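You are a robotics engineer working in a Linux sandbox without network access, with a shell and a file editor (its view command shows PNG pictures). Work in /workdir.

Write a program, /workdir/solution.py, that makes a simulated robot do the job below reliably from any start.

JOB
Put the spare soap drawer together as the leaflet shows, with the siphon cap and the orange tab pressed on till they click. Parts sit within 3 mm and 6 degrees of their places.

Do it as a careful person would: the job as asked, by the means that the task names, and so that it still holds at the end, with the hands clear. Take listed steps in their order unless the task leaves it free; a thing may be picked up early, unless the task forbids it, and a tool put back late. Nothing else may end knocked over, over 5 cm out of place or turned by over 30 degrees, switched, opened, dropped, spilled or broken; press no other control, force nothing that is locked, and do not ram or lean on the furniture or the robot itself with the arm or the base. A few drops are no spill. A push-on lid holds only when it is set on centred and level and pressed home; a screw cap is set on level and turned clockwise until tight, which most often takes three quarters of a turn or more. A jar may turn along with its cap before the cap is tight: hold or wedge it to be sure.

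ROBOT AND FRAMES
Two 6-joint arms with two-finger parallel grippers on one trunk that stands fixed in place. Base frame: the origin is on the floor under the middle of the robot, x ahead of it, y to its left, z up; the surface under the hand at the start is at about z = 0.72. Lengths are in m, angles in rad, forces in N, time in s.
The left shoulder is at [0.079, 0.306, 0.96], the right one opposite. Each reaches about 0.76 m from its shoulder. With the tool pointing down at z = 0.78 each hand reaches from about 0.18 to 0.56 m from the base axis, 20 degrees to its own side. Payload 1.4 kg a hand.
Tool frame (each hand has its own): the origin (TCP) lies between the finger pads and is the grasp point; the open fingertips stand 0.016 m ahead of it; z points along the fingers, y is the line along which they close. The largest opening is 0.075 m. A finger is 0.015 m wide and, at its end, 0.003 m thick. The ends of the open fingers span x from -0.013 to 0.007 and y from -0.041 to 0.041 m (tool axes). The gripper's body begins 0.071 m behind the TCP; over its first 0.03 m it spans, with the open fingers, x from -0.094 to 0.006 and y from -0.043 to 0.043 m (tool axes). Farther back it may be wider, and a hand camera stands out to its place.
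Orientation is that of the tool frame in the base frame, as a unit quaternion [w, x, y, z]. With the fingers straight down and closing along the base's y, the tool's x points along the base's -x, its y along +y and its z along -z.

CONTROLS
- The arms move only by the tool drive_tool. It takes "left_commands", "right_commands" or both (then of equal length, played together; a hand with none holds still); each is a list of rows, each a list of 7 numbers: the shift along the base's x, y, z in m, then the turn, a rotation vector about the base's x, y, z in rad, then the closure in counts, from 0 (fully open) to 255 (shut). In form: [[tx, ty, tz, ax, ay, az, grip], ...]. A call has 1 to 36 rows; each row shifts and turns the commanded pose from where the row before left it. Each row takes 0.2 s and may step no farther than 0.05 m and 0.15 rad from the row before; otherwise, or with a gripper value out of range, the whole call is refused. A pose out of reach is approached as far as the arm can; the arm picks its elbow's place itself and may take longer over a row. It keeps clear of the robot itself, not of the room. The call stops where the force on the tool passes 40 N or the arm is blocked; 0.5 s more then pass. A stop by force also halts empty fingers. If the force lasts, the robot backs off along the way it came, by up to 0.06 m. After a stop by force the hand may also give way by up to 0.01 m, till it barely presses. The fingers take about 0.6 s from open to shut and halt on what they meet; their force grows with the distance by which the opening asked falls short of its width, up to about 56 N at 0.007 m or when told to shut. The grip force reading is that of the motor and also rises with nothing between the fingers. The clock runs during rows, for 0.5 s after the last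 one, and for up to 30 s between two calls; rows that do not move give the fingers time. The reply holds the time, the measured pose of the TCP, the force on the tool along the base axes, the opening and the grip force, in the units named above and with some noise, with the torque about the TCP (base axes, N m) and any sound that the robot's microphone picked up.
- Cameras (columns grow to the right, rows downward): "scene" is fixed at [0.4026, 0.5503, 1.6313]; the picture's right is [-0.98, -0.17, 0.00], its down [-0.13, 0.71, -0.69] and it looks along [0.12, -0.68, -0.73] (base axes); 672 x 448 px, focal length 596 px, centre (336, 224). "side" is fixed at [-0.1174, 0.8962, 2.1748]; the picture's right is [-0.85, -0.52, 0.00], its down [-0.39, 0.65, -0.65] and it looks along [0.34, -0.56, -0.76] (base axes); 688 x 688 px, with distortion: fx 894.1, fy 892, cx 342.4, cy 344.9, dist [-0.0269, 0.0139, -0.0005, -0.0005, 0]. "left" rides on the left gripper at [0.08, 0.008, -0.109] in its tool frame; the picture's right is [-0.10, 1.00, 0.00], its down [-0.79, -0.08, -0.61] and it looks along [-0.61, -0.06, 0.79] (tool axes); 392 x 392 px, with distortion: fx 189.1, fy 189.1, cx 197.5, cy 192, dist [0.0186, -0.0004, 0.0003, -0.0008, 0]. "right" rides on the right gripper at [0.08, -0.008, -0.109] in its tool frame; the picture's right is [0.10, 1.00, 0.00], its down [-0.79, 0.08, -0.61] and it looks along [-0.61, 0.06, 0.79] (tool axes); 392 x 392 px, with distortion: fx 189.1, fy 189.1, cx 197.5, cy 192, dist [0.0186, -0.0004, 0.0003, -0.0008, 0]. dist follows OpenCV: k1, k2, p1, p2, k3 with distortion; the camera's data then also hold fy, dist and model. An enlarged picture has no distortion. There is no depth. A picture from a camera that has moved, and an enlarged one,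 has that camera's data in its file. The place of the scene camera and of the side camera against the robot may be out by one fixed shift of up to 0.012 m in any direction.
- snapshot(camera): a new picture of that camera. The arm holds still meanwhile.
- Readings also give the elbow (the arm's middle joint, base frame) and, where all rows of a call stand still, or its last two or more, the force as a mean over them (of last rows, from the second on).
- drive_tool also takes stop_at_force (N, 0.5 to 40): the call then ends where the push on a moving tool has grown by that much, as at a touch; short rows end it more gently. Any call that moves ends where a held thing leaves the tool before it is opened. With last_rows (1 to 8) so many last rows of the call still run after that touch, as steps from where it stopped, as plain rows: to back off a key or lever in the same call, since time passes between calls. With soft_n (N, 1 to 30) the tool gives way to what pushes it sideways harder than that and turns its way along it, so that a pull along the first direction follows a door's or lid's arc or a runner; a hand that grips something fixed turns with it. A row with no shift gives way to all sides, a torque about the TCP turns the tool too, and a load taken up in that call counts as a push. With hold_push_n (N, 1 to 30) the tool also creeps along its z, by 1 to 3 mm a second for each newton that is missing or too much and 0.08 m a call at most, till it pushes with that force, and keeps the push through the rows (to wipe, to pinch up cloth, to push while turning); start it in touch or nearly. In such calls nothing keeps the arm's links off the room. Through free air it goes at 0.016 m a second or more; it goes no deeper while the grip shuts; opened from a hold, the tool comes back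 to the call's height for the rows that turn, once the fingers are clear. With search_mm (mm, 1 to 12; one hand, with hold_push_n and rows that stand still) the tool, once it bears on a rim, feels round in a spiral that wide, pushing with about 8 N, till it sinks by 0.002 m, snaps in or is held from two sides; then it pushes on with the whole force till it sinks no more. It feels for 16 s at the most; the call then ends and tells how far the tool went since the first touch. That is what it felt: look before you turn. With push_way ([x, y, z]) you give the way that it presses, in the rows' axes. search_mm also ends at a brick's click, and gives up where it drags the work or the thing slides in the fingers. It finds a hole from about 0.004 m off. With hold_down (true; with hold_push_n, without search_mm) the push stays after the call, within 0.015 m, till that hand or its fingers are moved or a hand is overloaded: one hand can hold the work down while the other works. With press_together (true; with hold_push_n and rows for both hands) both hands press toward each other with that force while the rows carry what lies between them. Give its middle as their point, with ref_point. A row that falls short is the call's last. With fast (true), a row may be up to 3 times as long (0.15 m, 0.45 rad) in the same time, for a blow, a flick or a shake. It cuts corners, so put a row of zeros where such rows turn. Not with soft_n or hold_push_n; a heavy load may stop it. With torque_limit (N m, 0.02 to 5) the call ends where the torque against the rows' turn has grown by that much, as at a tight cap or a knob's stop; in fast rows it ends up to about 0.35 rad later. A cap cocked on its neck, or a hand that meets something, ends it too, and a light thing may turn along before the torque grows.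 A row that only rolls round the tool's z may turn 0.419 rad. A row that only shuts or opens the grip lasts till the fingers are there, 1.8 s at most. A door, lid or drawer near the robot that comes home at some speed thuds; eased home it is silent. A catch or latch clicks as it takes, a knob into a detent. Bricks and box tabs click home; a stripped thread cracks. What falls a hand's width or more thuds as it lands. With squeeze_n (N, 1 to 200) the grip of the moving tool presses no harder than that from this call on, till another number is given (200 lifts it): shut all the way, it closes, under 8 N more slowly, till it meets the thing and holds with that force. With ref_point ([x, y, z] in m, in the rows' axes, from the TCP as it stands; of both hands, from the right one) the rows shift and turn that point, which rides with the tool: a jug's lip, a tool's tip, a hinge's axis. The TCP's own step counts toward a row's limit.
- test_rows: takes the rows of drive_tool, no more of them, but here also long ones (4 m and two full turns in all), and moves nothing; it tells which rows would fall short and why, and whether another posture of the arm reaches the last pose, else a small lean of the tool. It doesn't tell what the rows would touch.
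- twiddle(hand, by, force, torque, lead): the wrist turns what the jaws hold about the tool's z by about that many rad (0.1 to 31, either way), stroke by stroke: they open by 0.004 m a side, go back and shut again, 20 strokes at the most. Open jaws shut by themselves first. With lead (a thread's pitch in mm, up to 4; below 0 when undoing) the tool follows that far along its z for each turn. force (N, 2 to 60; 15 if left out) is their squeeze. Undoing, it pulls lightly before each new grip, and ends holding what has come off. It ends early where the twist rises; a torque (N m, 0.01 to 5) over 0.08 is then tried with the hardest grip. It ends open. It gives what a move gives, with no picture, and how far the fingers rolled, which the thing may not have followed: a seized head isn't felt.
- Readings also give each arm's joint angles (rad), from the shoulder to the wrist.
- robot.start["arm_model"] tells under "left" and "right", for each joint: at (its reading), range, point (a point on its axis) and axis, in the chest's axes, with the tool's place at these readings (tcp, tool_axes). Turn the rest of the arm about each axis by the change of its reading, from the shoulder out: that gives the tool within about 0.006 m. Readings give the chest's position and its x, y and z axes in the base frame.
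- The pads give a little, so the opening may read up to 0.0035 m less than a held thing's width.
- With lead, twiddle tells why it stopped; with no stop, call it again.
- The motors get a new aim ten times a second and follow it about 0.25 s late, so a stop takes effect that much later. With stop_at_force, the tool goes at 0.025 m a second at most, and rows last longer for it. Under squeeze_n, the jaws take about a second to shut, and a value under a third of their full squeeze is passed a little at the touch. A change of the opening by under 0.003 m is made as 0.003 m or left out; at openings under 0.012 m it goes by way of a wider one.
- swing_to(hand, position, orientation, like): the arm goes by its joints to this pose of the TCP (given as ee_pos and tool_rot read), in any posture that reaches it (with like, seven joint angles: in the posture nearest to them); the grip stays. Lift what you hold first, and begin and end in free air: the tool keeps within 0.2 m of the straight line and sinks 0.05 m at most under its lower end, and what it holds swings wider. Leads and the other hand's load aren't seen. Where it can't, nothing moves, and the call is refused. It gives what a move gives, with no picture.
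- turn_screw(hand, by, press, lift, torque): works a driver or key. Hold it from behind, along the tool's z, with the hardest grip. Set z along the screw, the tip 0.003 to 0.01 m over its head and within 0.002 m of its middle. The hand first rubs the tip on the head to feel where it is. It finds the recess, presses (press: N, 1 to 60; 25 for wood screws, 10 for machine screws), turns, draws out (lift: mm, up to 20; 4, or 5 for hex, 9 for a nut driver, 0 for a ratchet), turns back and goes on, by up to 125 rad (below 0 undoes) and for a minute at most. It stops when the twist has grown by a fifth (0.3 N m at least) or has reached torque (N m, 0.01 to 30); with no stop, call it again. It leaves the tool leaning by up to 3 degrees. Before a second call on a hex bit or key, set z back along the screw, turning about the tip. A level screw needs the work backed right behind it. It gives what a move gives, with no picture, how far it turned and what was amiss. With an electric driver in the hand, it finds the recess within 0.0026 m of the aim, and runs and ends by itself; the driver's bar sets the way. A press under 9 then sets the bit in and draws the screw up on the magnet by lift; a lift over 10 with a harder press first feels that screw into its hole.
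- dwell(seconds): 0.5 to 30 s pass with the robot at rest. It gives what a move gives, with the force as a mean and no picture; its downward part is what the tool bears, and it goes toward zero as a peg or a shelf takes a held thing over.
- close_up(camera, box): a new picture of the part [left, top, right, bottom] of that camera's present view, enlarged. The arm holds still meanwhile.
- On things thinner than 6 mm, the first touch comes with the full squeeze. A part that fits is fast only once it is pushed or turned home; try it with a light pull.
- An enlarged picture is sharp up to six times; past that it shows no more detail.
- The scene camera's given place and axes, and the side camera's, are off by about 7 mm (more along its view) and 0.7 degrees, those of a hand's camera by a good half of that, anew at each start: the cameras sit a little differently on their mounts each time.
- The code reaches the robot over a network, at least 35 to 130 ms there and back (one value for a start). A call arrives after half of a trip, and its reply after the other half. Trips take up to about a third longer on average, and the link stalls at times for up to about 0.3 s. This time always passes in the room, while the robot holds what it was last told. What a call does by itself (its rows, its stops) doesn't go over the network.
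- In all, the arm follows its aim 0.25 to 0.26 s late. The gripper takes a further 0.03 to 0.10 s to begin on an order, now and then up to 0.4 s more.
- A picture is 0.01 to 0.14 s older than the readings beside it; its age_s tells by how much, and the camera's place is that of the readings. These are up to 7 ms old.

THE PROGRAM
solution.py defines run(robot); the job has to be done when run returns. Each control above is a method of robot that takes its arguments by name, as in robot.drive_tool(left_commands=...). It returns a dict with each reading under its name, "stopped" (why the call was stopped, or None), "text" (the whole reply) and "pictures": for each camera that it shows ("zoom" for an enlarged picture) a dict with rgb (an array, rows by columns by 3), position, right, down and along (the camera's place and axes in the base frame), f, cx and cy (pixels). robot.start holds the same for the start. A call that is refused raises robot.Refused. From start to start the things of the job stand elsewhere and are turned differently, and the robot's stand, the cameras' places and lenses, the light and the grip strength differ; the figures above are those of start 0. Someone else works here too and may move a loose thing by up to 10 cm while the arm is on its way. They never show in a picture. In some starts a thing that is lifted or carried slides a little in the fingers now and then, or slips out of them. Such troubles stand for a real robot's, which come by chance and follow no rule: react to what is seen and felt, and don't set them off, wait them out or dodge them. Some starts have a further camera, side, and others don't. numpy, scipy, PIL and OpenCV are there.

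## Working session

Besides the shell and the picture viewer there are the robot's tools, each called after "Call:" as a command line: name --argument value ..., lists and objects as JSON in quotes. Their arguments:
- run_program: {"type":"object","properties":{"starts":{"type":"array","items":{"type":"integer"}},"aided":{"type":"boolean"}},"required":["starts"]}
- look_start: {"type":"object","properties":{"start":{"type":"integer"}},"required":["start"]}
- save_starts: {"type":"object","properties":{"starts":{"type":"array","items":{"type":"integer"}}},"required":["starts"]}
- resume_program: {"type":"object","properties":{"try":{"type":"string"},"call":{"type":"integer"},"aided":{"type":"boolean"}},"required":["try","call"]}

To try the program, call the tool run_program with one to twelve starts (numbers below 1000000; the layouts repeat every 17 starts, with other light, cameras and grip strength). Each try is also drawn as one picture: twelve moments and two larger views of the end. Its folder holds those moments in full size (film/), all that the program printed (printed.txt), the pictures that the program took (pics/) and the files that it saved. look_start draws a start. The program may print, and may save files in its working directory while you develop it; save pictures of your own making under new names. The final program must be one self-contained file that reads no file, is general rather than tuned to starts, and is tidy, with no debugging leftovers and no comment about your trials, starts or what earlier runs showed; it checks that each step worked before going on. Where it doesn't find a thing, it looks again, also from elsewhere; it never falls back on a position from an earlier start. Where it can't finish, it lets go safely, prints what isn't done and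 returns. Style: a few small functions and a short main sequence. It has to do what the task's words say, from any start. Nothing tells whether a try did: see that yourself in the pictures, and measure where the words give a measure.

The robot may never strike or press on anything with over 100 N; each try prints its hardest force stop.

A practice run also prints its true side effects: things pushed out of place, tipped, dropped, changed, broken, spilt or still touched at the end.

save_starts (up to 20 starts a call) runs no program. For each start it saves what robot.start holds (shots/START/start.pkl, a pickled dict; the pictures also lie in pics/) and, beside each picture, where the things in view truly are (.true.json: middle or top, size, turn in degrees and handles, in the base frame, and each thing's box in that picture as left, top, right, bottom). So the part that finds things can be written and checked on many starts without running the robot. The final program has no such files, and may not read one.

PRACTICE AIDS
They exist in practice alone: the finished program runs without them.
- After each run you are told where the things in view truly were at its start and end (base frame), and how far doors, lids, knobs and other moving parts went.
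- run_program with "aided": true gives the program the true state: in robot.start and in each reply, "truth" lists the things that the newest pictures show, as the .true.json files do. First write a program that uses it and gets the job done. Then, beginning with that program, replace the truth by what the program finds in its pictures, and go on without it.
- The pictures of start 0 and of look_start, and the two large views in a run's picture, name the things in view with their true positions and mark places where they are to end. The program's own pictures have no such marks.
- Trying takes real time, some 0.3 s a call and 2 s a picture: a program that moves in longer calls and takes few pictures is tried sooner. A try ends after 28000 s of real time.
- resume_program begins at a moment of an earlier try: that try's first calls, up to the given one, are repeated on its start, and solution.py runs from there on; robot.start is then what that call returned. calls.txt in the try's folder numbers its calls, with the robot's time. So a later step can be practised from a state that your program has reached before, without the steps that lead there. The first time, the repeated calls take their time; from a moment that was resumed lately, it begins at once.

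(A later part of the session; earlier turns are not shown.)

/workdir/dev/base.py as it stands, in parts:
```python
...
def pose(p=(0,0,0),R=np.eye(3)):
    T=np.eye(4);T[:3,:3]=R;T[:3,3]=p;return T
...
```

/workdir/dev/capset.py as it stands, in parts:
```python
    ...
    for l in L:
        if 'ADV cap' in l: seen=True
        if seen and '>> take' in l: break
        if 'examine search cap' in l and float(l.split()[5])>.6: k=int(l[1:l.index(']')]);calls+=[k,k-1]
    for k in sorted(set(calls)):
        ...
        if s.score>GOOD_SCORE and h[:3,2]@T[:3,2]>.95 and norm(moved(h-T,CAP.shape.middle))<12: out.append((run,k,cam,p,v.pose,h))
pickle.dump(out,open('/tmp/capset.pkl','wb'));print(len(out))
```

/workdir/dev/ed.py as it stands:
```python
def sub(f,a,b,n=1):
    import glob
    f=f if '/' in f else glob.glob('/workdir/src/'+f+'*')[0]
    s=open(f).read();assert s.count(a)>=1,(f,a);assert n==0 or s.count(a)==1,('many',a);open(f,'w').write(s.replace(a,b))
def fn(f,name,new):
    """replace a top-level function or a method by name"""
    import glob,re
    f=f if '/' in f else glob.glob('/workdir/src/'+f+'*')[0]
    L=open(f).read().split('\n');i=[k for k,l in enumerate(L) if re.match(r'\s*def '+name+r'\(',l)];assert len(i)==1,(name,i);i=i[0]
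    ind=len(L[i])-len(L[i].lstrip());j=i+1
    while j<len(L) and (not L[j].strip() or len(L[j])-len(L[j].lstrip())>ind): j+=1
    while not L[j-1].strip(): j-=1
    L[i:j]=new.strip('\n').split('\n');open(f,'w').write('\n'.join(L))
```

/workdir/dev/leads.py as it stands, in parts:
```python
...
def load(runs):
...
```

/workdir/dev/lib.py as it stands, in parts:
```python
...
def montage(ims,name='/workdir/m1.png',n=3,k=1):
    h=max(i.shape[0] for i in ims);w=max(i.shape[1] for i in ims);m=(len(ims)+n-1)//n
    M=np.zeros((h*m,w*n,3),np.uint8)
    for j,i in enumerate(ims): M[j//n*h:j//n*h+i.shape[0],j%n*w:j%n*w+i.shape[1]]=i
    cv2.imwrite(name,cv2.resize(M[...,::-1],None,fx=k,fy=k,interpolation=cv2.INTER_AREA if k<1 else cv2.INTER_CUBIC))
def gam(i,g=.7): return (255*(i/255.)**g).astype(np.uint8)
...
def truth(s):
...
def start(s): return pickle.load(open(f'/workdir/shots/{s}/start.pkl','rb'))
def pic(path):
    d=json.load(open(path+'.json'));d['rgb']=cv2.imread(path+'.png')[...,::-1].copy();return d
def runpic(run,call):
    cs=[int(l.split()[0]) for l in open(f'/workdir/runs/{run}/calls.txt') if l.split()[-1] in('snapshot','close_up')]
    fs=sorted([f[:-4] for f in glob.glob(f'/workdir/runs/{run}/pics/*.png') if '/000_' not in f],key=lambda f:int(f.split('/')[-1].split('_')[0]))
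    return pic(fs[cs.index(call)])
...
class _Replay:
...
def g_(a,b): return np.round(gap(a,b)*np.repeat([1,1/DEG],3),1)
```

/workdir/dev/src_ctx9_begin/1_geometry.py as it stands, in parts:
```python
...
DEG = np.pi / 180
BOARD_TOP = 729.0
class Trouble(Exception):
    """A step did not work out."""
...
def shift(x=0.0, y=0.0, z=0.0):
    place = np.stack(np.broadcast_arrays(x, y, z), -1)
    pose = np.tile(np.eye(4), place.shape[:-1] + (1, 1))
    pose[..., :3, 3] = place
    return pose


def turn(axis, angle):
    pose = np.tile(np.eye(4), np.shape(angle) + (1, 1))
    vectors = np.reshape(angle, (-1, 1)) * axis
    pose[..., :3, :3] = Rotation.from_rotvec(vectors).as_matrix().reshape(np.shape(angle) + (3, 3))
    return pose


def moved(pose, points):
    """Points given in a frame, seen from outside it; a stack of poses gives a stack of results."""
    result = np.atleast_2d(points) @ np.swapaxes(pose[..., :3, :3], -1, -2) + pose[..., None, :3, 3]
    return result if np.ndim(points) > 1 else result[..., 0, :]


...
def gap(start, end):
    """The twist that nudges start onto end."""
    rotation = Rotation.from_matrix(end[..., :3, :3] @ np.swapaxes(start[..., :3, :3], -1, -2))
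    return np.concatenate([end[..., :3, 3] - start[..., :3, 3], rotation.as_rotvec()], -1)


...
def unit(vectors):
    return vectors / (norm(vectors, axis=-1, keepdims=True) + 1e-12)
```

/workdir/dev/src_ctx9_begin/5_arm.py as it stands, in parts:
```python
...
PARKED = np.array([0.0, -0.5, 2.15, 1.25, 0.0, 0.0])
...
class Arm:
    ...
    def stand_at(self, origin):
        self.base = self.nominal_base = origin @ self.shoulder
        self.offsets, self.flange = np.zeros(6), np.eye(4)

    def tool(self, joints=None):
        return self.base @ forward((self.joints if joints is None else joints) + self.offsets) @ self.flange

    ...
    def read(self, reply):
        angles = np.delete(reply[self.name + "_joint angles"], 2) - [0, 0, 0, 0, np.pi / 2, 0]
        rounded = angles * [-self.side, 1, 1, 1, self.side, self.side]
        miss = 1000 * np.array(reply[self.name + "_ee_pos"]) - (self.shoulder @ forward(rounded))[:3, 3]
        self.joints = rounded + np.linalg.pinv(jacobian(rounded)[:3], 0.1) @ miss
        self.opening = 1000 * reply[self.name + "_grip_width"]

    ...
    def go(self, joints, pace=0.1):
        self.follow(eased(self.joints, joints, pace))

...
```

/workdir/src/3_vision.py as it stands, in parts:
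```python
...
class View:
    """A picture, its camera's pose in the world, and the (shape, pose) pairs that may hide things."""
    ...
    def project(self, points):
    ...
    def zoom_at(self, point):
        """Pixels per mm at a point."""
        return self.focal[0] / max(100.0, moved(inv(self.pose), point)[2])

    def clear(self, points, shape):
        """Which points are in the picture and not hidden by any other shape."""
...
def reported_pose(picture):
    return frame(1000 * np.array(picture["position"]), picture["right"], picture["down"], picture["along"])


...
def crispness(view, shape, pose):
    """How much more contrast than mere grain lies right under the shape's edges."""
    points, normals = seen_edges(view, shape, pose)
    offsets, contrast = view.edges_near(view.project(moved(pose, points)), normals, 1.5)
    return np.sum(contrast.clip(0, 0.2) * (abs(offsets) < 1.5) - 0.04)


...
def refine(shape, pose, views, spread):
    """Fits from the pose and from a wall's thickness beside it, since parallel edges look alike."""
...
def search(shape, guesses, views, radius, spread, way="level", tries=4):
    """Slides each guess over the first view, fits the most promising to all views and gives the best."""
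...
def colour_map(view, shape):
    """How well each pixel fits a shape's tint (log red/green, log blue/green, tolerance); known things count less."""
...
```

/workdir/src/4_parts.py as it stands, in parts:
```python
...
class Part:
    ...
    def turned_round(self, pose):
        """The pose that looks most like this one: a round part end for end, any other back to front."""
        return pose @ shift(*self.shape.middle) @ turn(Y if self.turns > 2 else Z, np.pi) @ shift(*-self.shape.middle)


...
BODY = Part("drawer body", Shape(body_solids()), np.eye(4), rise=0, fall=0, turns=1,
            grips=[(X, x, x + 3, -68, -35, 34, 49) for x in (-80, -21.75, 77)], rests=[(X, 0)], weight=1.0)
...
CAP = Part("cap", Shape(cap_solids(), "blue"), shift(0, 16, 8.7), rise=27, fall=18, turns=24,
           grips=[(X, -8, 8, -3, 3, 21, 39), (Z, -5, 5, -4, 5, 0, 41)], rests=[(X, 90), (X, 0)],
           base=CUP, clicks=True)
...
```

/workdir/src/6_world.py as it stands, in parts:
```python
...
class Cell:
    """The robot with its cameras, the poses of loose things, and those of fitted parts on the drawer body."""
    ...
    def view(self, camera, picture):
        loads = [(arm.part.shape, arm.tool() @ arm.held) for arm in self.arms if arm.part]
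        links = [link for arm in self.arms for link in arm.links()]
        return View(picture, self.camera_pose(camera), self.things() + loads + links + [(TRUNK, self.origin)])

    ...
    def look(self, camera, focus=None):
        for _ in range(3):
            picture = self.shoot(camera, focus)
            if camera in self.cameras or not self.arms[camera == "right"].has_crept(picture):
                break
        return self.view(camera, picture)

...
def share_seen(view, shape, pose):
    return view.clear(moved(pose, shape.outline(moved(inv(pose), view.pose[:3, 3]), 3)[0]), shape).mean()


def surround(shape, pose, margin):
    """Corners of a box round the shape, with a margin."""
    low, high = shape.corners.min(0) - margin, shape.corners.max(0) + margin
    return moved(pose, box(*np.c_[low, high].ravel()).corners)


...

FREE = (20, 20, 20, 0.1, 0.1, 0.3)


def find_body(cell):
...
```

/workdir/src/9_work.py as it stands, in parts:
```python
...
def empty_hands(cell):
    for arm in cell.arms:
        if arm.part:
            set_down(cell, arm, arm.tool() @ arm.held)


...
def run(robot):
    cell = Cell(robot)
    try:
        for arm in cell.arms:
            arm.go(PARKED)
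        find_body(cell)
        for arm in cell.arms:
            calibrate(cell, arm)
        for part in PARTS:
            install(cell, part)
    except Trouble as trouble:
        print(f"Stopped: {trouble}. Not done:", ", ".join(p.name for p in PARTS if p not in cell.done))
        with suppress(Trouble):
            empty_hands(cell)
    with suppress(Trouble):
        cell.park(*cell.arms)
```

View /workdir/m1.png

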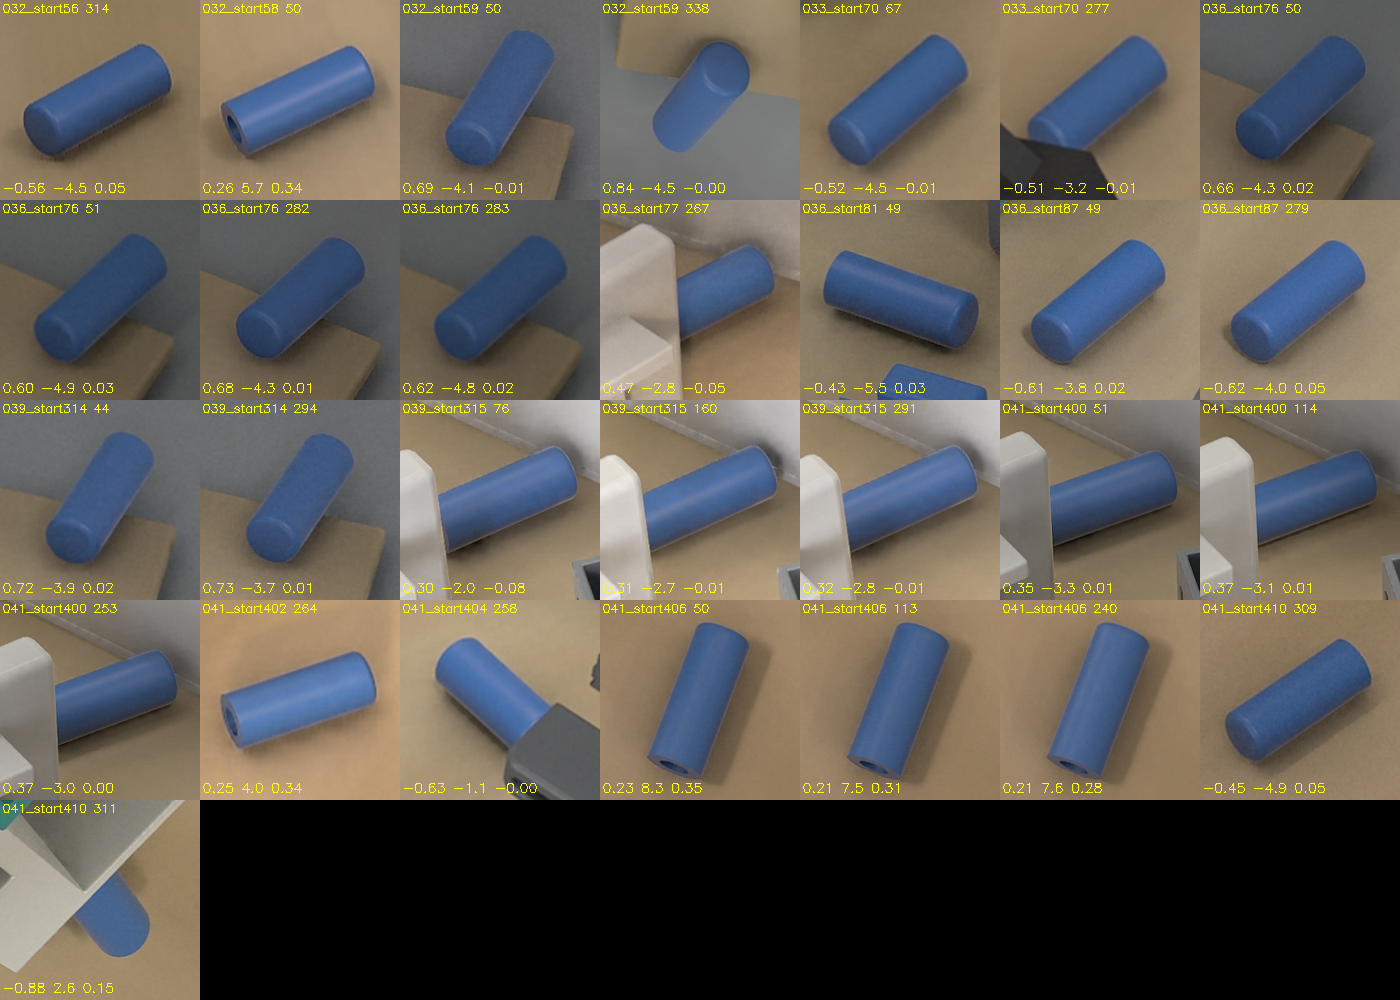

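```bash
cd /workdir && python3 - <<'E'
exec(open('dev/ed.py').read())
fn('7','heading_vote','''
def bore_vote(pose, view):
    """How plainly the cap's nearer end is as this pose has it: open with a dark bore, or closed."""
    facing = unit(moved(pose, CAP.shape.middle) - view.pose[:3, 3]) @ pose[:3, 2]
    end = pose if facing > 0 else CAP.turned_round(pose)
    rings = moved(end @ CAP.symmetries, [(2.5, 0, 0), (5.6, 0, 0)]).reshape(-1, 3)
    if abs(facing) < 0.25 or not view.clear(rings, CAP.shape).all():
        return 0
    columns, rows = view.project(rings).astype(int).T
    bore, rim = np.median(view.image[rows, columns].mean(1).reshape(-1, 2), axis=0)
    blue = colour_map(view, CAP.shape)[rows, columns][1::2].mean() > 0.5
    return 8 * facing * blue * np.clip(10 * np.log(rim / bore) - 1.7, -1, 1)


def heading_vote(part, pose, view):
    """How much better the part suits the view in this pose than turned round."""
    if part is CAP:
        return bore_vote(pose, view)
    return crispness(view, part.shape, pose) - crispness(view, part.shape, part.turned_round(pose))
''')
E
sed -e "s/'cap'/NAME/; s/'ADV cap'/'ADV '+NAME/; s/'examine search cap'/'examine search '+NAME/; s/CAP/PT/g; s#/tmp/capset.pkl'#/tmp/%sset.pkl'%NAME#; s/^out=\[\]/out=[];NAME=sys.argv[1];PT=globals()[NAME.upper()]/" dev/capset.py > dev/headset.py
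(python3 dev/headset.py cup & python3 dev/headset.py panel; wait)
python3 - <<'E'
exec(open('/workdir/dev/lib.py').read())
for n in ('cap','cup','panel'):
    D=pickle.load(open('/tmp/%sset.pkl'%n,'rb'));PT=globals()[n.upper()]
    v=np.array([heading_vote(PT,h,View(p,vp,[(BODY.shape,np.eye(4))])) for run,k,cam,p,vp,h in D])
    print(n,len(v),np.percentile(v,[5,25,50,90]),'zero',(v==0).sum(),[(d[0],d[1],d[2],round(float(x),1)) for d,x in zip(D,v) if x<(0 if n=='cap' else 1.5)])
    if n=='cap':
        print([(run,k) for (run,k,cam,p,vp,h),x in zip(D,v) if x==0 and abs(unit(h[:3,3]-vp[:3,3])@h[:3,2])>.3])
E
```

```text
210
176
cap 121 [-4.92  0.    0.    5.2 ] zero 61 [('032_start59', 50, 'scene', -5.5), ('032_start59', 338, 'right', -6.7), ('036_start76', 50, 'scene', -5.3), ('036_start76', 51, 'side', -4.8), ('036_start76', 282, 'scene', -5.4), ('036_start76', 283, 'side', -4.9), ('039_start314', 44, 'scene', -5.7), ('039_start314', 294, 'scene', -5.9)]
[('030_start20', 42), ('032_start51', 48), ('032_start51', 283), ('033_start51', 55), ('033_start51', 283), ('036_start72', 213), ('036_start77', 48), ('036_start77', 266), ('036_start77', 267), ('036_start87', 281), ('039_start300', 42), ('039_start300', 253), ('041_start400', 51), ('041_start400', 114), ('041_start400', 253), ('041_start404', 50), ('041_start404', 258), ('041_start410', 311)]
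cup 210 [-0.    1.7   2.57  5.68] zero 8 [('030_start23', 124, 'right', 1.0), ('030_start27', 229, 'scene', 0.0), ('030_start29', 42, 'scene', -0.0), ('030_start29', 218, 'scene', 0.0), ('030_start29', 222, 'scene', 0.0), ('030_start29', 223, 'scene', 0.0), ('030_start29', 226, 'scene', -0.0), ('030_start29', 227, 'scene', 0.0), ('030_start29', 230, 'scene', -0.0), ('030_start29', 231, 'scene', -0.0), ('030_start31', 134, 'scene', 1.3), ('032_start58', 308, 'right', 0.3), ('032_start63', 50, 'scene', -0.0), ('032_start63', 368, 'side', 0.8), ('032_start63', 369, 'scene', -0.0), ('033_start51', 227, 'side', 0.0), ('033_start67', 278, 'side', -0.1), ('033_start67', 279, 'side', -0.1), ('033_start67', 282, 'right', 1.0), ('033_start71', 62, 'side', 0.6), ('033_start74', 52, 'scene', 1.2), ('033_start74', 53, 'side', 1.4), ('036_start77', 62, 'side', 0.0), ('036_start77', 185, 'side', 0.0), ('036_start78', 117, 'scene', 1.4), ('036_start78', 221, 'scene', 1.4), ('036_start80', 44, 'side', 1.4), ('036_start80', 136, 'side', 1.4), ('036_start82', 54, 'scene', 1.3), ('036_start82', 200, 'scene', 1.4), ('039_start315', 218, 'right', 1.2), ('041_start400', 171, 'right', 1.0), ('041_start401', 56, 'scene', -0.0), ('041_start401', 57, 'side', -0.0), ('041_start401', 169, 'scene', 0.0), ('041_start401', 170, 'side', -0.0), ('041_start405', 53, 'scene', 0.0), ('041_start405', 158, 'scene', 0.0), ('041_start405', 161, 'right', 0.4)]
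panel 176 [42.41 49.25 52.79 60.11] zero 0 []
```

```bash
cd /workdir && python3 - <<'E'
exec(open('/workdir/dev/lib.py').read())
D=pickle.load(open('/tmp/capset.pkl','rb'));ims=[];B=[]
for run,k,cam,p,vp,h in D:
    v=View(p,vp,[(BODY.shape,np.eye(4))]);x=heading_vote(CAP,h,v);f=unit(h[:3,3]-vp[:3,3])@h[:3,2]
    end=h if f>0 else CAP.turned_round(h);c,r=v.project(moved(end@CAP.symmetries,[5.6,0,0])).astype(int).clip(0,v.size-1).T;b=colour_map(v,CAP.shape)[r,c].mean()
    if x!=0: B.append(b)
    if x==0 and abs(f)>.3:
        u=v.project(moved(h,CAP.shape.middle))[0];w=int(28*v.zoom_at(h[:3,3]))
        im=cv2.resize(cv2.getRectSubPix(gam(p['rgb']),(2*w,2*w),tuple(u)),(160,160),interpolation=cv2.INTER_CUBIC)
        cv2.putText(im,'%s %d'%(run,k),(2,12),0,.4,(255,255,0));cv2.putText(im,'%.2f %.2f'%(f,b),(2,152),0,.45,(255,255,0));ims.append(im)
montage(ims,n=9);print(np.sort(B)[:10])
E
```

```text
[0.56 0.58 0.59 0.6  0.61 0.62 0.62 0.63 0.65 0.65]
```

View /workdir/m1.png

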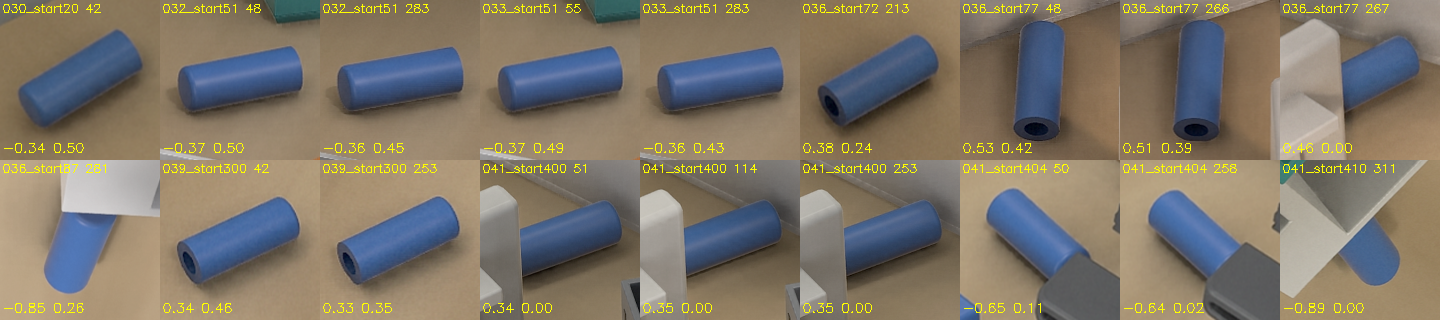

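```bash
cd /workdir && python3 - <<'E'
exec(open('dev/ed.py').read())
sub('7','''    blue = colour_map(view, CAP.shape)[rows, columns][1::2].mean() > 0.5
    return 8 * facing * blue * np.clip(10 * np.log(rim / bore) - 1.7, -1, 1)''','''    is_blue = colour_map(view, CAP.shape)[rows, columns].mean() > 0.15
    return 8 * facing * np.clip(10 * np.log(rim / bore) - 1.7, -1 if is_blue else 0, 1)''')
E
grep -H "find_body refine" runs/0[234]*/log.txt | awk '$6<0.7{print $1,$6}' | tr '\n' ' '; grep -H "find_body refine" runs/0[234]*/log.txt | wc -l; sed -n 1,135p src/5_arm.py
```

```text
runs/020_start12/log.txt:[6] 0.68 runs/036_start80/log.txt:[4] 0.31 runs/041_start403/log.txt:[6] 0.25 runs/041_start404/log.txt:[6] 0.57 168
# ---------------------------------------------------------------- arms

LOW = np.array([-2.5, -1.5, 0.42, -1.535, -1.535, -2.059])
HIGH = np.array([2.5, 2.0, 3.0, 1.535, 1.535, 2.059])
UPPER_ARM, FOREARM, ELBOW_KINK = 264.0, np.hypot(245, 60), np.arctan2(60, 245)
WRIST_TO_TOOL = shift(-44, 0, -166.3) @ np.diag([-1.0, 1, -1, 1])

LINKS = [Shape([block(76, 84, -50, 305)]), Shape([box(-40, 285, -44, 44, 10, 100)]),
         Shape([box(-38, 98, -38, 38, -112, 20)]),
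         Shape([box(-97, 7, -44, 44, -101, -55), block(70, 70, -166, -101, x=-44), box(0, 70, -11, 11, -126, -112)]),
         Shape([block(24, 24, -24, -2)])]
HAND_SPINE = [(0, 0, 0), (80, 0, -110), (-44, 0, -166), (-44, 0, -240)]
HAND_FLANKS = [(x, y, -60) for x in (0, -88) for y in (-55, 55)]


def link_poses(joints):
    """Upper arm, forearm, wrist and tool in the frame of the shoulder's upright axis."""
    q = np.moveaxis(joints, -1, 0)
    upper = turn(Z, q[0]) @ shift(20) @ turn(Y, q[1])
    fore = upper @ shift(z=UPPER_ARM) @ turn(Y, q[2] - np.pi / 2)
    wrist = fore @ shift(245, 0, 60) @ turn(Y, q[3] - np.pi / 2)
    return upper, fore, wrist, wrist @ shift(z=-74) @ turn(X, q[4]) @ turn(Z, q[5]) @ WRIST_TO_TOOL


def forward(joints):
    return link_poses(joints)[3]


def inverse(poses):
    """Joint angles for tool poses in the shoulder frame; out of reach, the arm comes out straight."""
    wrist = poses @ inv(WRIST_TO_TOOL)
    x, y, z = np.moveaxis(wrist[..., :3, 3], -1, 0)
    swing = np.arctan2(y, x)
    cos, sin = np.cos(swing)[..., None], np.sin(swing)[..., None]
    ahead = cos * wrist[..., 0, :] + sin * wrist[..., 1, :]
    left = cos * wrist[..., 1, :] - sin * wrist[..., 0, :]
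    pitch = np.arctan2(ahead[..., 2], wrist[..., 2, 2])
    out, up = np.hypot(x, y) - 20 + 74 * np.sin(pitch), z + 74 * np.cos(pitch)
    bend = np.arccos(((out ** 2 + up ** 2 - UPPER_ARM ** 2 - FOREARM ** 2)
                      / (2 * UPPER_ARM * FOREARM)).clip(-1, 1))
    lean = np.arctan2(out, up) - np.arctan2(FOREARM * np.sin(bend), UPPER_ARM + FOREARM * np.cos(bend))
    elbow = bend + ELBOW_KINK
    return np.stack([swing, lean, elbow, (pitch - lean - elbow) % (2 * np.pi) - np.pi,
                     np.arcsin((-left[..., 2]).clip(-1, 1)), np.arctan2(left[..., 0], left[..., 1])], -1)


def jacobian(joints):
    return gap(forward(joints), forward(joints + 1e-4 * np.eye(6))).T / 1e-4


def camera_mount(side):
    return frame((80, 8 * side, -110), (-0.0967 * side, 0.9953, 0), (-0.7867, -0.0764 * side, -0.6126),
                 (-0.6097, -0.0598 * side, 0.7904))


@lru_cache(64)
def hand_hull(opening, side):
    """Points on the outside of the hand in the tool frame; all but the fingers have a margin."""
    points = []
    for z in (15.2, 12, 8.5, 5, 1, -5, -12, -21, -30, -40, -48, -55, -68):
        x0, x1, inner, outer = (np.interp(z, FINGER[:, 0], column) for column in FINGER.T[1:])
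        across = np.linspace(x0, x1, 2 + int((x1 - x0) / (5 if z > 15 else 16)))
        points += [(x, way * (opening / 2 + y), z) for x in across for y in (inner + 1, outer) for way in (-1, 1)]
    points += [(x, y, z) for x in (-99, -45, 11) for y in np.linspace(-47, 47, 9) for z in (-65, -84)]
    points += [(-44 + 34 * np.cos(a), 34 * np.sin(a), z) for a in np.arange(8) * np.pi / 4 for z in (-120, -190)]
    points += [(x + 5, 0.1 * side * x + y, -107) for x in range(0, 80, 10) for y in (-6, 6)]
    cube = np.array([(x, y, z) for x in (-13, 0, 13) for y in (-13, 0, 13) for z in (-25, -12, 1)])
    return np.vstack([points, moved(camera_mount(side), cube)])


def eased(start, end, pace=0.1):
    """Steps from start to end that begin and finish gently and are at most `pace` long."""
    count = int(1.5 * np.abs(end - start).max() / pace) + 2
    return start + np.multiply.outer((1 - np.cos(np.arange(1, count + 1) * np.pi / count)) / 2, end - start)


SHOULDER = np.eye(6)[1]
PARKED = np.array([0.0, -0.5, 2.15, 1.25, 0.0, 0.0])
STIFFNESS = 1000 * np.array([80, 80, 80, 10, 10, 10])
LEADS = DEG * np.array([[0.45, 0.7, 0.7, 0.45, 0.65, 0.55], [-0.45, -0.8, -0.6, -0.75, -0.65, -0.6]])
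STRETCHED_LEADS = DEG * np.outer([0.35, -1.7], SHOULDER)
SAME_WAY_GAIN, OTHER_WAY_GAIN = np.array([[0.45, 0.33, 0.33, 0.33, 0.2, 0.2], [0.1, 0.12, 0.12, 0.12, 0.05, 0.05]])
PLANAR = np.array([0, 1, 1, 1, 0, 0], bool)
RUN_UP = DEG * np.array([0.8, 2.0, 1.2, -1.5, 1.5, 1.5])
SCATTER = DEG * np.array([0.04, 0, 0, 0, 0.1, 0.1])
SIDEWAYS_SETS = np.array([(a, 0, 0, 0, b, c) for a, b, c in np.ndindex(2, 2, 2)], bool)
WIGGLE, WIGGLE_RATES = DEG * np.array([0.7, 0, 0, 1.4, 1.3, 1.8]), np.array([0.45, 0, 0, 0.7, 0.45, 0.9])
MODEL_SPREAD = np.r_[15, 15, 8, 0.01, 0.01, 0.03, [0.04] * 6, 3, 3, 3]


class Arm:
    """One arm: its calibrated kinematics and a servo that makes up for the joints' friction."""

    def __init__(self, robot, name):
        self.robot, self.name, self.side = robot, name, 1 if name == "left" else -1
        self.shoulder = shift(60, 300 * self.side, 960)
        self.mount = camera_mount(self.side)
        self.leads, self.closure, self.clicks, self.sightings = LEADS, 0, 0, []
        self.part = self.held = self.width = None
        self.read(robot.start)
        self.aim, self.reported_mount = self.joints, self.mount_as_reported(robot.start["pictures"][name])
        self.stand_at(np.eye(4))

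    def stand_at(self, origin):
        self.base = self.nominal_base = origin @ self.shoulder
        self.offsets, self.flange = np.zeros(6), np.eye(4)

    def tool(self, joints=None):
        return self.base @ forward((self.joints if joints is None else joints) + self.offsets) @ self.flange

    def camera(self):
        return self.tool() @ self.mount

    def links(self):
        poses = [*(self.base @ np.array(link_poses(self.joints + self.offsets)[:3])), self.tool()]
        return [*zip(LINKS, [*poses, self.camera()]), (fingers(round(self.opening)), self.tool())]

    def hull(self):
        """Points on the outside of the hand and of what it holds, in the tool frame."""
        load = [moved(self.held, self.part.shape.points[::4])] if self.part else []
        return np.vstack([hand_hull(round(self.opening), self.side)] + load)

    def solve(self, poses):
        return inverse(inv(self.base) @ poses @ inv(self.flange)) - self.offsets

    def leeway(self, poses):
        """How far each joint would stay from its limits."""
        joints = self.solve(poses)
        return np.minimum(joints - LOW + self.offsets.clip(None, 0), HIGH - joints - self.offsets.clip(0))

    def room(self, poses):
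        return self.leeway(poses).min(-1)

    def keeps_off_robot(self, poses):
        """Whether the hand would stay clear of the trunk, of the parked other arm and of the stand's edge."""
```

```bash
cd /workdir && python3 - <<'E'
exec(open('dev/lib.py').read())
montage([gam(runpic(r,k)['rgb']) for r,k in (('036_start80',3),('041_start403',3),('041_start403',5),('041_start404',5))],n=4,k=.58)
E
sed -n 135,310p src/5_arm.py
```

```text
        """Whether the hand would stay clear of the trunk, of the parked other arm and of the stand's edge."""
        hand = moved(self.shoulder @ inv(self.base) @ poses, HAND_SPINE + HAND_FLANKS)
        spine = hand[..., :len(HAND_SPINE), None, :2]
        apart = (norm(spine - [(0, 0), (200, -300 * self.side)], axis=-1) > [230, 215]) & (spine[..., 0] > 150)
        return apart.all((-1, -2)) & (norm((hand[..., ::2] - [165, 835]).clip(0), axis=-1) > 42).all(-1)

    def strain(self, poses, least=0.06):
        """A cost that grows towards the joints' limits; infinite just before them and near the robot itself."""
        leeway = self.leeway(poses)
        able = leeway.min(-1) > least
        able[able] = self.keeps_off_robot(poses[able])
        return np.where(able, (0.45 - leeway).clip(0) ** 2 @ [8, 8, 14, 8, 8, 8], np.inf)

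    def slopes(self, joints, held=np.eye(4)):
        """How a frame that rides with the tool moves with each joint."""
        return gap(self.tool(joints) @ held, self.tool(joints + 1e-4 * np.eye(6)) @ held).T / 1e-4

    def learn(self, tool):
        """Refits the kinematics to all poses in which the tool was seen, exactly for this last one."""
        self.sightings.append((self.joints, tool))
        joints, tools = map(np.array, zip(*self.sightings))
        alike = np.exp(-(norm(joints[:, None] - joints, axis=2) / 0.15) ** 2).sum(1, keepdims=True)

        def misses(model):
            model = model * MODEL_SPREAD
            self.base, self.offsets = nudged(self.nominal_base, model[:6]), model[6:12]
            self.flange = shift(*model[12:])
            errors = gap(self.tool(joints), tools) / np.repeat([1.5, 0.005], 3) / np.sqrt(alike)
            return np.r_[errors.ravel(), model / MODEL_SPREAD]
        misses(least_squares(misses, np.zeros(15), loss="soft_l1", f_scale=2).x)
        self.flange = self.flange @ inv(self.tool()) @ tool

    def read(self, reply):
        angles = np.delete(reply[self.name + "_joint angles"], 2) - [0, 0, 0, 0, np.pi / 2, 0]
        rounded = angles * [-self.side, 1, 1, 1, self.side, self.side]
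        miss = 1000 * np.array(reply[self.name + "_ee_pos"]) - (self.shoulder @ forward(rounded))[:3, 3]
        self.joints = rounded + np.linalg.pinv(jacobian(rounded)[:3], 0.1) @ miss
        self.opening = 1000 * reply[self.name + "_grip_width"]

    def mount_as_reported(self, picture):
        return (inv(self.shoulder @ forward(self.joints)) @ reported_pose(picture))[:3, 3]

    def has_crept(self, picture):
        """Whether the hand's picture was taken off where the joints were last read; if so, reads them anew."""
        crept = norm(self.mount_as_reported(picture) - self.reported_mount) > 0.9
        if crept:
            self.read(self.robot.dwell(seconds=1.0))
        return crept

    def friction(self, joints):
        """How far the middle of each joint's dead band lies off the joint, and that band's half width."""
        forth, back = self.leads + STRETCHED_LEADS * (norm(link_poses(joints)[2][:2, 3]) / 500) ** 2
        return (forth + back) / 2, (forth - back).clip(0.3 * DEG) / 2

    def rest_aim(self):
        return self.joints + self.friction(self.joints)[0]

    def drive(self, rows, **options):
        reply = self.robot.drive_tool(**{self.name + "_commands": [[*row, self.closure] for row in rows]}, **options)
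        self.read(reply)
        self.clicks += "click" in reply["text"] or "snap" in reply["text"]
        return reply

    def play(self, aims, **options):
        """Leads the motors' aim through these joint angles."""
        poses, rows = forward(np.vstack([self.aim, aims])), []
        for step in gap(poses[:-1], poses[1:]):
            count = int(max(norm(step[:3]) / 49, norm(step[3:]) / 0.149)) + 1
            rows += [(step * np.repeat([0.001, 1], 3) / count).tolist()] * count
        for first in range(0, len(rows), 36):
            reply = self.drive(rows[first:first + 36], **options)
            if self.part and (self.opening < self.width / 2 - 1 or "left the tool" in reply["text"]):
                self.aim, self.part = self.joints, None
                raise Trouble("the part slipped out of the fingers")
            if reply["stopped"]:
                self.aim = self.joints
                raise Stopped(f"the {self.name} arm met something")
            if "would meet" in reply["text"]:
                self.drive([[0.015, 0.015 * self.side, 0.03, 0, 0, 0]])
                self.aim = self.rest_aim()
                raise Trouble(f"the {self.name} arm came too near the robot itself")
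        self.aim = self.rest_aim() if "out of reach" in reply["text"] else aims[-1]

    def follow(self, *stretches, free=True):
        """Leads each joint by its dead band and relaxes at the end; learns from moves in free air."""
        path = np.vstack([self.joints, *stretches])
        moving = np.ptp(path, axis=0) > 0.05 * DEG
        ways = np.sign(np.diff(path, axis=0))
        for k in range(1, len(ways)):
            ways[k] = np.where(ways[k] == 0, ways[k - 1], ways[k])
        sag, band = self.friction(path[-1])
        aims = path[1:] + ways * band
        self.play(np.where(moving, sag + [*aims, aims[-1], aims[-1], path[-1]], self.aim))
        short = (path[-1] - self.joints) * moving * free
        if abs(short).max() > 4 * DEG:
            self.aim = self.rest_aim()
        else:
            gains = np.where([ways[-1] > 0, ways[-1] < 0], SAME_WAY_GAIN, OTHER_WAY_GAIN)
            self.leads = (self.leads + gains * short.clip(-1.5 * DEG, 1.5 * DEG)).clip(-3 * DEG, 3 * DEG)

    def go(self, joints, pace=0.1):
        self.follow(eased(self.joints, joints, pace))

    def glide(self, pose, pace=8.0, free=True, chosen=True):
        """Moves the tool along a straight line, as far as the chosen joints allow."""
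        start = self.tool()
        twists = eased(np.zeros(6), gap(start, pose) * np.repeat([1, 200], 3), pace) / np.repeat([1, 200], 3)
        path = self.solve(np.array([nudged(start, twist) for twist in twists]))
        self.follow(np.where(chosen, path.clip(LOW + 0.02, HIGH - 0.02), self.joints), free=free)

    def grip(self, opening, force=200):
        self.closure = int(round(255 * (1 - min(opening, 75) / 75)))
        self.play([self.aim] * 4, squeeze_n=force)

    def raised(self, joints, height):
        """The joints with the shoulder alone leant back till the tool is so much higher."""
        return joints + SHOULDER * height / self.slopes(joints)[2, 1]

    def run_in(self, target, chosen):
        """Brings the chosen joints to the target, always from the same side and at the same pace."""
        end, run = np.where(chosen, target, self.joints), RUN_UP * chosen
        self.follow(eased(self.joints, end - run), eased(end - run, end, 0.012))

    def steer(self, target, slopes, tolerance):
        """Trims the joints that act sideways till they would put the held frame right."""
        for _ in range(10):
            miss = slopes @ ((target - self.joints) * ~PLANAR)
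            steps = np.array([np.linalg.pinv(slopes * chosen) @ miss for chosen in SIDEWAYS_SETS])
            left = norm(miss - steps @ slopes.T, axis=1)
            best = np.argmin(left ** 2 + SIDEWAYS_SETS @ (SCATTER * norm(slopes, axis=0)) ** 2)
            if left[0] < tolerance or best == 0:
                break
            self.run_in(self.joints + steps[best], SIDEWAYS_SETS[best])

    def drop_miss(self, target, slopes):
        """How far off the held frame would land if the shoulder alone brought it down."""
        miss = slopes @ (target - self.joints)
        return norm(miss - slopes[:, 1] * miss[2] / slopes[2, 1])

    def line_up(self, target, slopes, height, tolerance):
        """Comes down to `height` above the target until the shoulder alone would land well on it."""
        for attempt in range(10):
            allowed = tolerance * (1 + attempt / 6)
            if norm(slopes @ ((target - self.joints) * ~PLANAR)) > 0.8 * allowed:
                self.sink_to(self.tool(target)[2, 3] + height + 15, 8)
                self.steer(target, slopes, 0.6 * allowed)
            self.run_in(self.raised(target, height), PLANAR)
            if self.drop_miss(target, slopes) < allowed:
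                break

    def sink_to(self, height, tolerance):
        """Brings the tool to a height by the shoulder alone, leaning a little on whatever is in the way."""
        lead = 0
        for _ in range(3):
            short = height - self.tool()[2, 3]
            if abs(short) > tolerance:
                lead = lead if lead * short > 0 else 0
                self.follow(eased(self.joints, self.raised(self.joints, short + lead), 0.008), free=short > 0)
                lead += 0.6 * np.clip(height - self.tool()[2, 3], -4, 4)

    def bearing(self, force, held):
        """The aim at which the arm presses `held` down with this force where it stands."""
        sag, band = self.friction(self.joints)
        leads = -force * self.slopes(self.joints, held)[2] / STIFFNESS
        return self.joints + sag + leads + band * np.tanh(leads / band)

    def bear(self, force, held, wiggle=0.0):
        """Presses `held` down where it stands, wiggling if asked, and relaxes."""
        aim, light = self.bearing(force, held), self.bearing(min(force, 6), held)
        rocking = wiggle * WIGGLE * np.sin(np.outer(np.arange(28 if wiggle else 5), WIGGLE_RATES))
        with suppress(Stopped):
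            self.play([*eased(self.aim, aim, 0.05), *(aim + rocking), *eased(aim, light)])
        self.play(eased(self.aim, self.rest_aim(), 0.08))
```

View /workdir/m1.png

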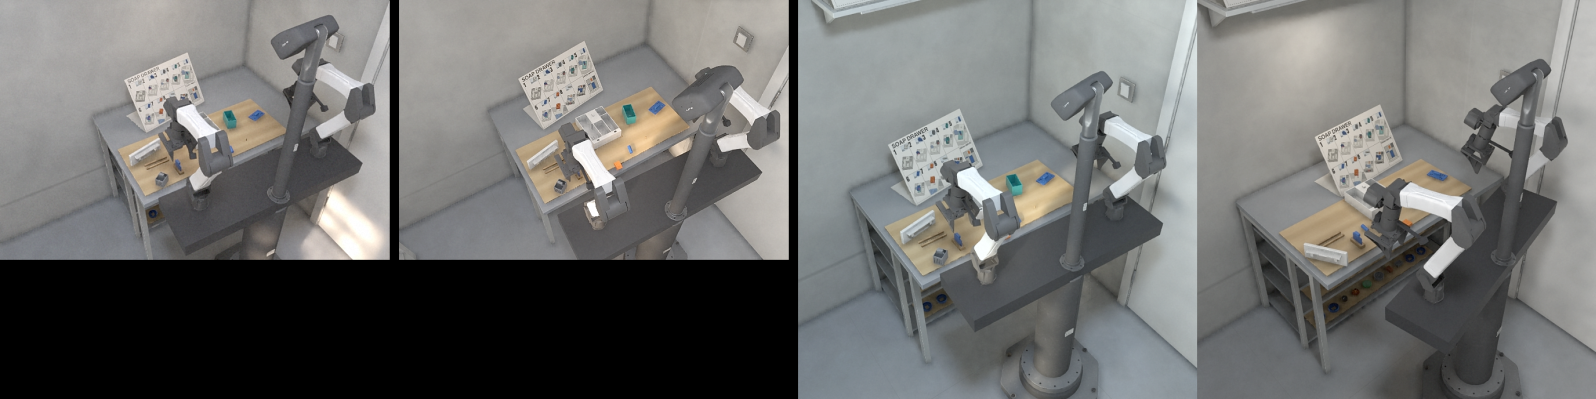

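```bash
cd /workdir && cat > dev/parkeval.py <<'E'
exec(open('/workdir/dev/lib.py').read())
pics={}
for f in glob.glob('shots/*/pics/000_s*.json')+glob.glob('runs/*/pics/000_s*.json'):
    if 'true' in f: continue
    pics[int(f.split('/')[1].split('start')[-1]),f.split('_')[-1][:-5]]=f[:-5]
class R: start=start(0)
c=Cell(R);C=[PARKED,[.9,.2,1.6,1.25,0,0],[.7,.3,1.4,1.3,0,0],[.5,.4,1.2,1.4,0,0],[1.1,-.5,2.15,1.25,0,0],[0,-1.1,2.6,1.25,0,0]]
print([ (c.arms[0].tool(np.array(q))[:3,3]).round() for q in C])
T={k:truth(k)[0] for k in range(17)};out=[];keys=[]
board=np.array([(x,y,15) for x in range(-400,401,40) for y in range(-220,100,40)])
for (s,cam),f in sorted(pics.items()):
    p=pic(f);B=T[s%17];c.cameras[cam]=reported_pose(p);row=[]
    for q in C:
        c.arms[0].joints=np.array(q,float);c.arms[1].joints=PARKED
        v=c.view(cam,p);v.screens=v.screens[1:];row.append((share_seen(v,BODY.shape,B),v.clear(moved(B,board),None).mean()))
    out.append(row);keys.append((s,cam))
out=np.array(out)
for i,q in enumerate(C): print(q,'body<.5/<.8',(out[:,i,0]<.5).sum(),(out[:,i,0]<.8).sum(),'board',np.percentile(out[:,i,1],[0,10,50]))
for k,o in zip(keys,out):
    if o[0,0]<.75: print(k,o[:,0],o[:,1])
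E
python3 dev/parkeval.py
```

```text
[array([217., 300., 988.]), array([248., 537., 978.]), array([319., 518., 996.]), array([ 376.,  472., 1012.]), array([131., 440., 988.]), array([136., 300., 918.])]
[ 0.   -0.5   2.15  1.25  0.    0.  ] body<.5/<.8 13 26 board [0.42 0.69 0.97]
[0.9, 0.2, 1.6, 1.25, 0, 0] body<.5/<.8 22 32 board [0.02 0.57 0.99]
[0.7, 0.3, 1.4, 1.3, 0, 0] body<.5/<.8 27 40 board [0.14 0.55 0.98]
[0.5, 0.4, 1.2, 1.4, 0, 0] body<.5/<.8 37 56 board [0.02 0.5  0.92]
[1.1, -0.5, 2.15, 1.25, 0, 0] body<.5/<.8 9 15 board [0.16 0.76 0.99]
[0, -1.1, 2.6, 1.25, 0, 0] body<.5/<.8 3 4 board [0.39 0.88 0.99]
(9, 'side') [0.58 0.07 0.   0.15 0.75 1.  ] [0.46 0.08 0.2  0.4  0.63 0.9 ]
(12, 'side') [0.48 0.89 0.91 0.9  0.   0.94] [0.76 0.6  0.73 0.68 0.41 0.55]
(21, 'side') [0.14 1.   0.99 0.73 1.   1.  ] [0.62 0.74 0.63 0.62 0.92 0.98]
(24, 'side') [0.71 1.   0.99 0.71 1.   1.  ] [0.79 0.77 0.64 0.6  0.97 1.  ]
(27, 'scene') [0.74 0.09 0.43 0.73 0.7  1.  ] [0.62 0.28 0.49 0.7  0.52 0.73]
(29, 'side') [0.21 0.53 0.71 0.59 0.   0.79] [0.51 0.51 0.65 0.69 0.24 0.49]
(37, 'scene') [0.59 0.99 0.99 0.97 0.91 0.96] [0.63 0.63 0.65 0.69 0.46 0.76]
(55, 'side') [0.37 1.   0.96 0.78 1.   1.  ] [0.73 0.69 0.68 0.7  0.84 0.96]
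(63, 'side') [0.65 0.21 0.95 0.86 0.12 1.  ] [0.54 0.36 0.74 0.79 0.26 0.8 ]
(72, 'side') [0.52 1.   1.   1.   1.   1.  ] [0.72 0.88 0.78 0.71 0.97 0.98]
(80, 'scene') [0.   0.69 0.74 0.75 0.01 0.44] [0.65 0.76 0.78 0.8  0.3  0.71]
(118, 'scene') [0.38 0.47 1.   0.93 0.   0.96] [0.6  0.44 0.64 0.61 0.16 0.61]
(250, 'scene') [0.43 0.9  0.9  0.85 0.97 0.96] [0.68 0.64 0.68 0.72 0.6  0.86]
(309, 'scene') [0.51 0.   0.   0.08 0.9  1.  ] [0.42 0.02 0.14 0.38 0.73 0.96]
(309, 'side') [0.63 1.   1.   0.98 1.   1.  ] [0.67 0.67 0.67 0.68 0.73 0.86]
(313, 'side') [0.39 0.85 0.61 0.31 1.   1.  ] [0.69 0.57 0.59 0.63 0.8  0.96]
(318, 'scene') [0.51 0.98 0.98 0.96 0.91 0.94] [0.66 0.6  0.64 0.67 0.47 0.78]
(403, 'scene') [0.71 1.   1.   1.   1.   1.  ] [0.64 0.57 0.58 0.61 0.55 0.76]
(403, 'side') [0.   0.51 0.58 0.61 0.04 0.31] [0.65 0.76 0.79 0.8  0.35 0.7 ]
(404, 'side') [0.28 0.36 0.07 0.03 0.83 1.  ] [0.52 0.33 0.42 0.51 0.61 0.89]
(411, 'side') [0.66 0.69 0.51 0.43 0.42 0.27] [0.55 0.74 0.74 0.72 0.47 0.39]
(602, 'side') [0.23 1.   0.94 0.62 1.   1.  ] [0.63 0.71 0.58 0.57 0.92 1.  ]
(607, 'scene') [0.53 0.88 0.9  0.97 0.01 0.99] [0.71 0.55 0.71 0.68 0.35 0.6 ]
(609, 'side') [0.   0.34 0.4  0.46 0.78 0.94] [0.44 0.52 0.58 0.64 0.38 0.86]
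(616, 'scene') [0.54 1.   1.   1.   1.   1.  ] [0.72 0.9  0.78 0.71 0.98 0.98]
(619, 'side') [0.47 0.1  0.26 0.4  0.19 0.91] [0.52 0.49 0.64 0.7  0.37 0.8 ]
```

```bash
cd /workdir && python3 - <<'E'
exec(open('dev/ed.py').read())
fn('6','find_body','''
def body_from(cell, camera, spots):
    """The best fit of the drawer body near these spots in the pictures of a fixed camera."""
    guesses = [spot @ turn(Z, angle) for spot in spots for angle in np.arange(-32, 33, 4) * DEG]
    rough = search(BODY.shape, guesses, [cell.look(camera)], 100, FREE)
    return refine(BODY.shape, rough.pose, [cell.look(camera, surround(BODY.shape, rough.pose, 15))], FREE)


def find_body(cell):
    """Makes the drawer body the world frame and ties the fixed cameras to it; the arms make way for them."""
    found = {}
    for posture in (PARKED, ASIDE):
        waiting = [camera for camera in cell.cameras if camera not in found]
        for arm in cell.arms if waiting else []:
            arm.go(posture)
        for camera in waiting:
            seen = body_from(cell, camera, found.values() or BODY_SPOTS)
            if seen.score > 0.62 and seen.count > 600:
                found[camera] = seen.pose
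    if not found:
        raise Trouble("the drawer body is not to be seen")
    cell.cameras = {camera: inv(pose) @ cell.cameras[camera] for camera, pose in found.items()}
    body = next(iter(found.values()))
    cell.origin = inv(shift(*body[:2, 3], BOARD_TOP) @ turn(Z, np.arctan2(body[1, 0], body[0, 0])))
    cell.poses[BODY] = np.eye(4)
    for arm in cell.arms:
        arm.stand_at(cell.origin)
''')
sub('6','''FREE = (20, 20, 20, 0.1, 0.1, 0.3)
''','''FREE = (20, 20, 20, 0.1, 0.1, 0.3)
BODY_SPOTS = [shift(x, y, BOARD_TOP) @ turn(Z, -90 * DEG) for x in (520, 680) for y in (-240, -80, 80, 240)]
''')
sub('5','''PARKED = np.array([0.0, -0.5, 2.15, 1.25, 0.0, 0.0])''','''PARKED, ASIDE = np.array([[0, -0.5, 2.15, 1.25, 0, 0], [0.7, 0.3, 1.4, 1.3, 0, 0]])''')
sub('9','''        for arm in cell.arms:
            arm.go(PARKED)
        find_body(cell)''','''        find_body(cell)''')
E
cat > dev/bodybench.py <<'E'
exec(open('/workdir/dev/lib.py').read())
R=[]
for d in sorted(glob.glob('/workdir/runs/03[3679]_start*')+glob.glob('/workdir/runs/04*_start*'))[int(sys.argv[1])::2]:
    run=d.split('/')[-1];c=Cell(_Replay(run));found={}
    for a in c.arms: a.joints=PARKED
    ks=iter((3,4,5,6));c.shoot=lambda cam,focus=None:runpic(run,next(ks));B=truth(int(run.split('start')[1])%17)[0]
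    for cam in list(c.cameras)[:1 if run.startswith('039') else 2]:
        s=body_from(c,cam,found.values() or BODY_SPOTS)
        if s.score>.62 and s.count>600: found[cam]=s.pose
        R.append(s.score)
        if s.score<.74 or s.count<900 or norm(gap(B,s.pose)[:3])>55: print(run,cam,'%.2f'%s.score,s.count,g_(B,s.pose))
print(np.percentile(R,[10,50]))
E
(python3 dev/bodybench.py 0 & python3 dev/bodybench.py 1; wait)
```

```text
036_start72 side 0.90 693 [-0.   8.3 -4.6  0.2  0.1 -0.3]
036_start80 scene 0.73 80 [  3.4 -36.3  -2.8   1.3   2.5  -2.7]
041_start404 side 0.81 535 [ 7.   5.5 16.7 -0.5 -0.4  0.5]
[0.85 0.88]
037_start118 scene 0.71 687 [14.6 17.3  0.9  0.9 -1.1  0.2]
041_start403 side 0.48 49 [-118.6  -30.     1.7   -3.     4.6  -27.8]
041_start411 side 0.86 850 [-12.9  -0.7  10.2  -0.1  -0.1  -0.6]
[0.85 0.88]
```

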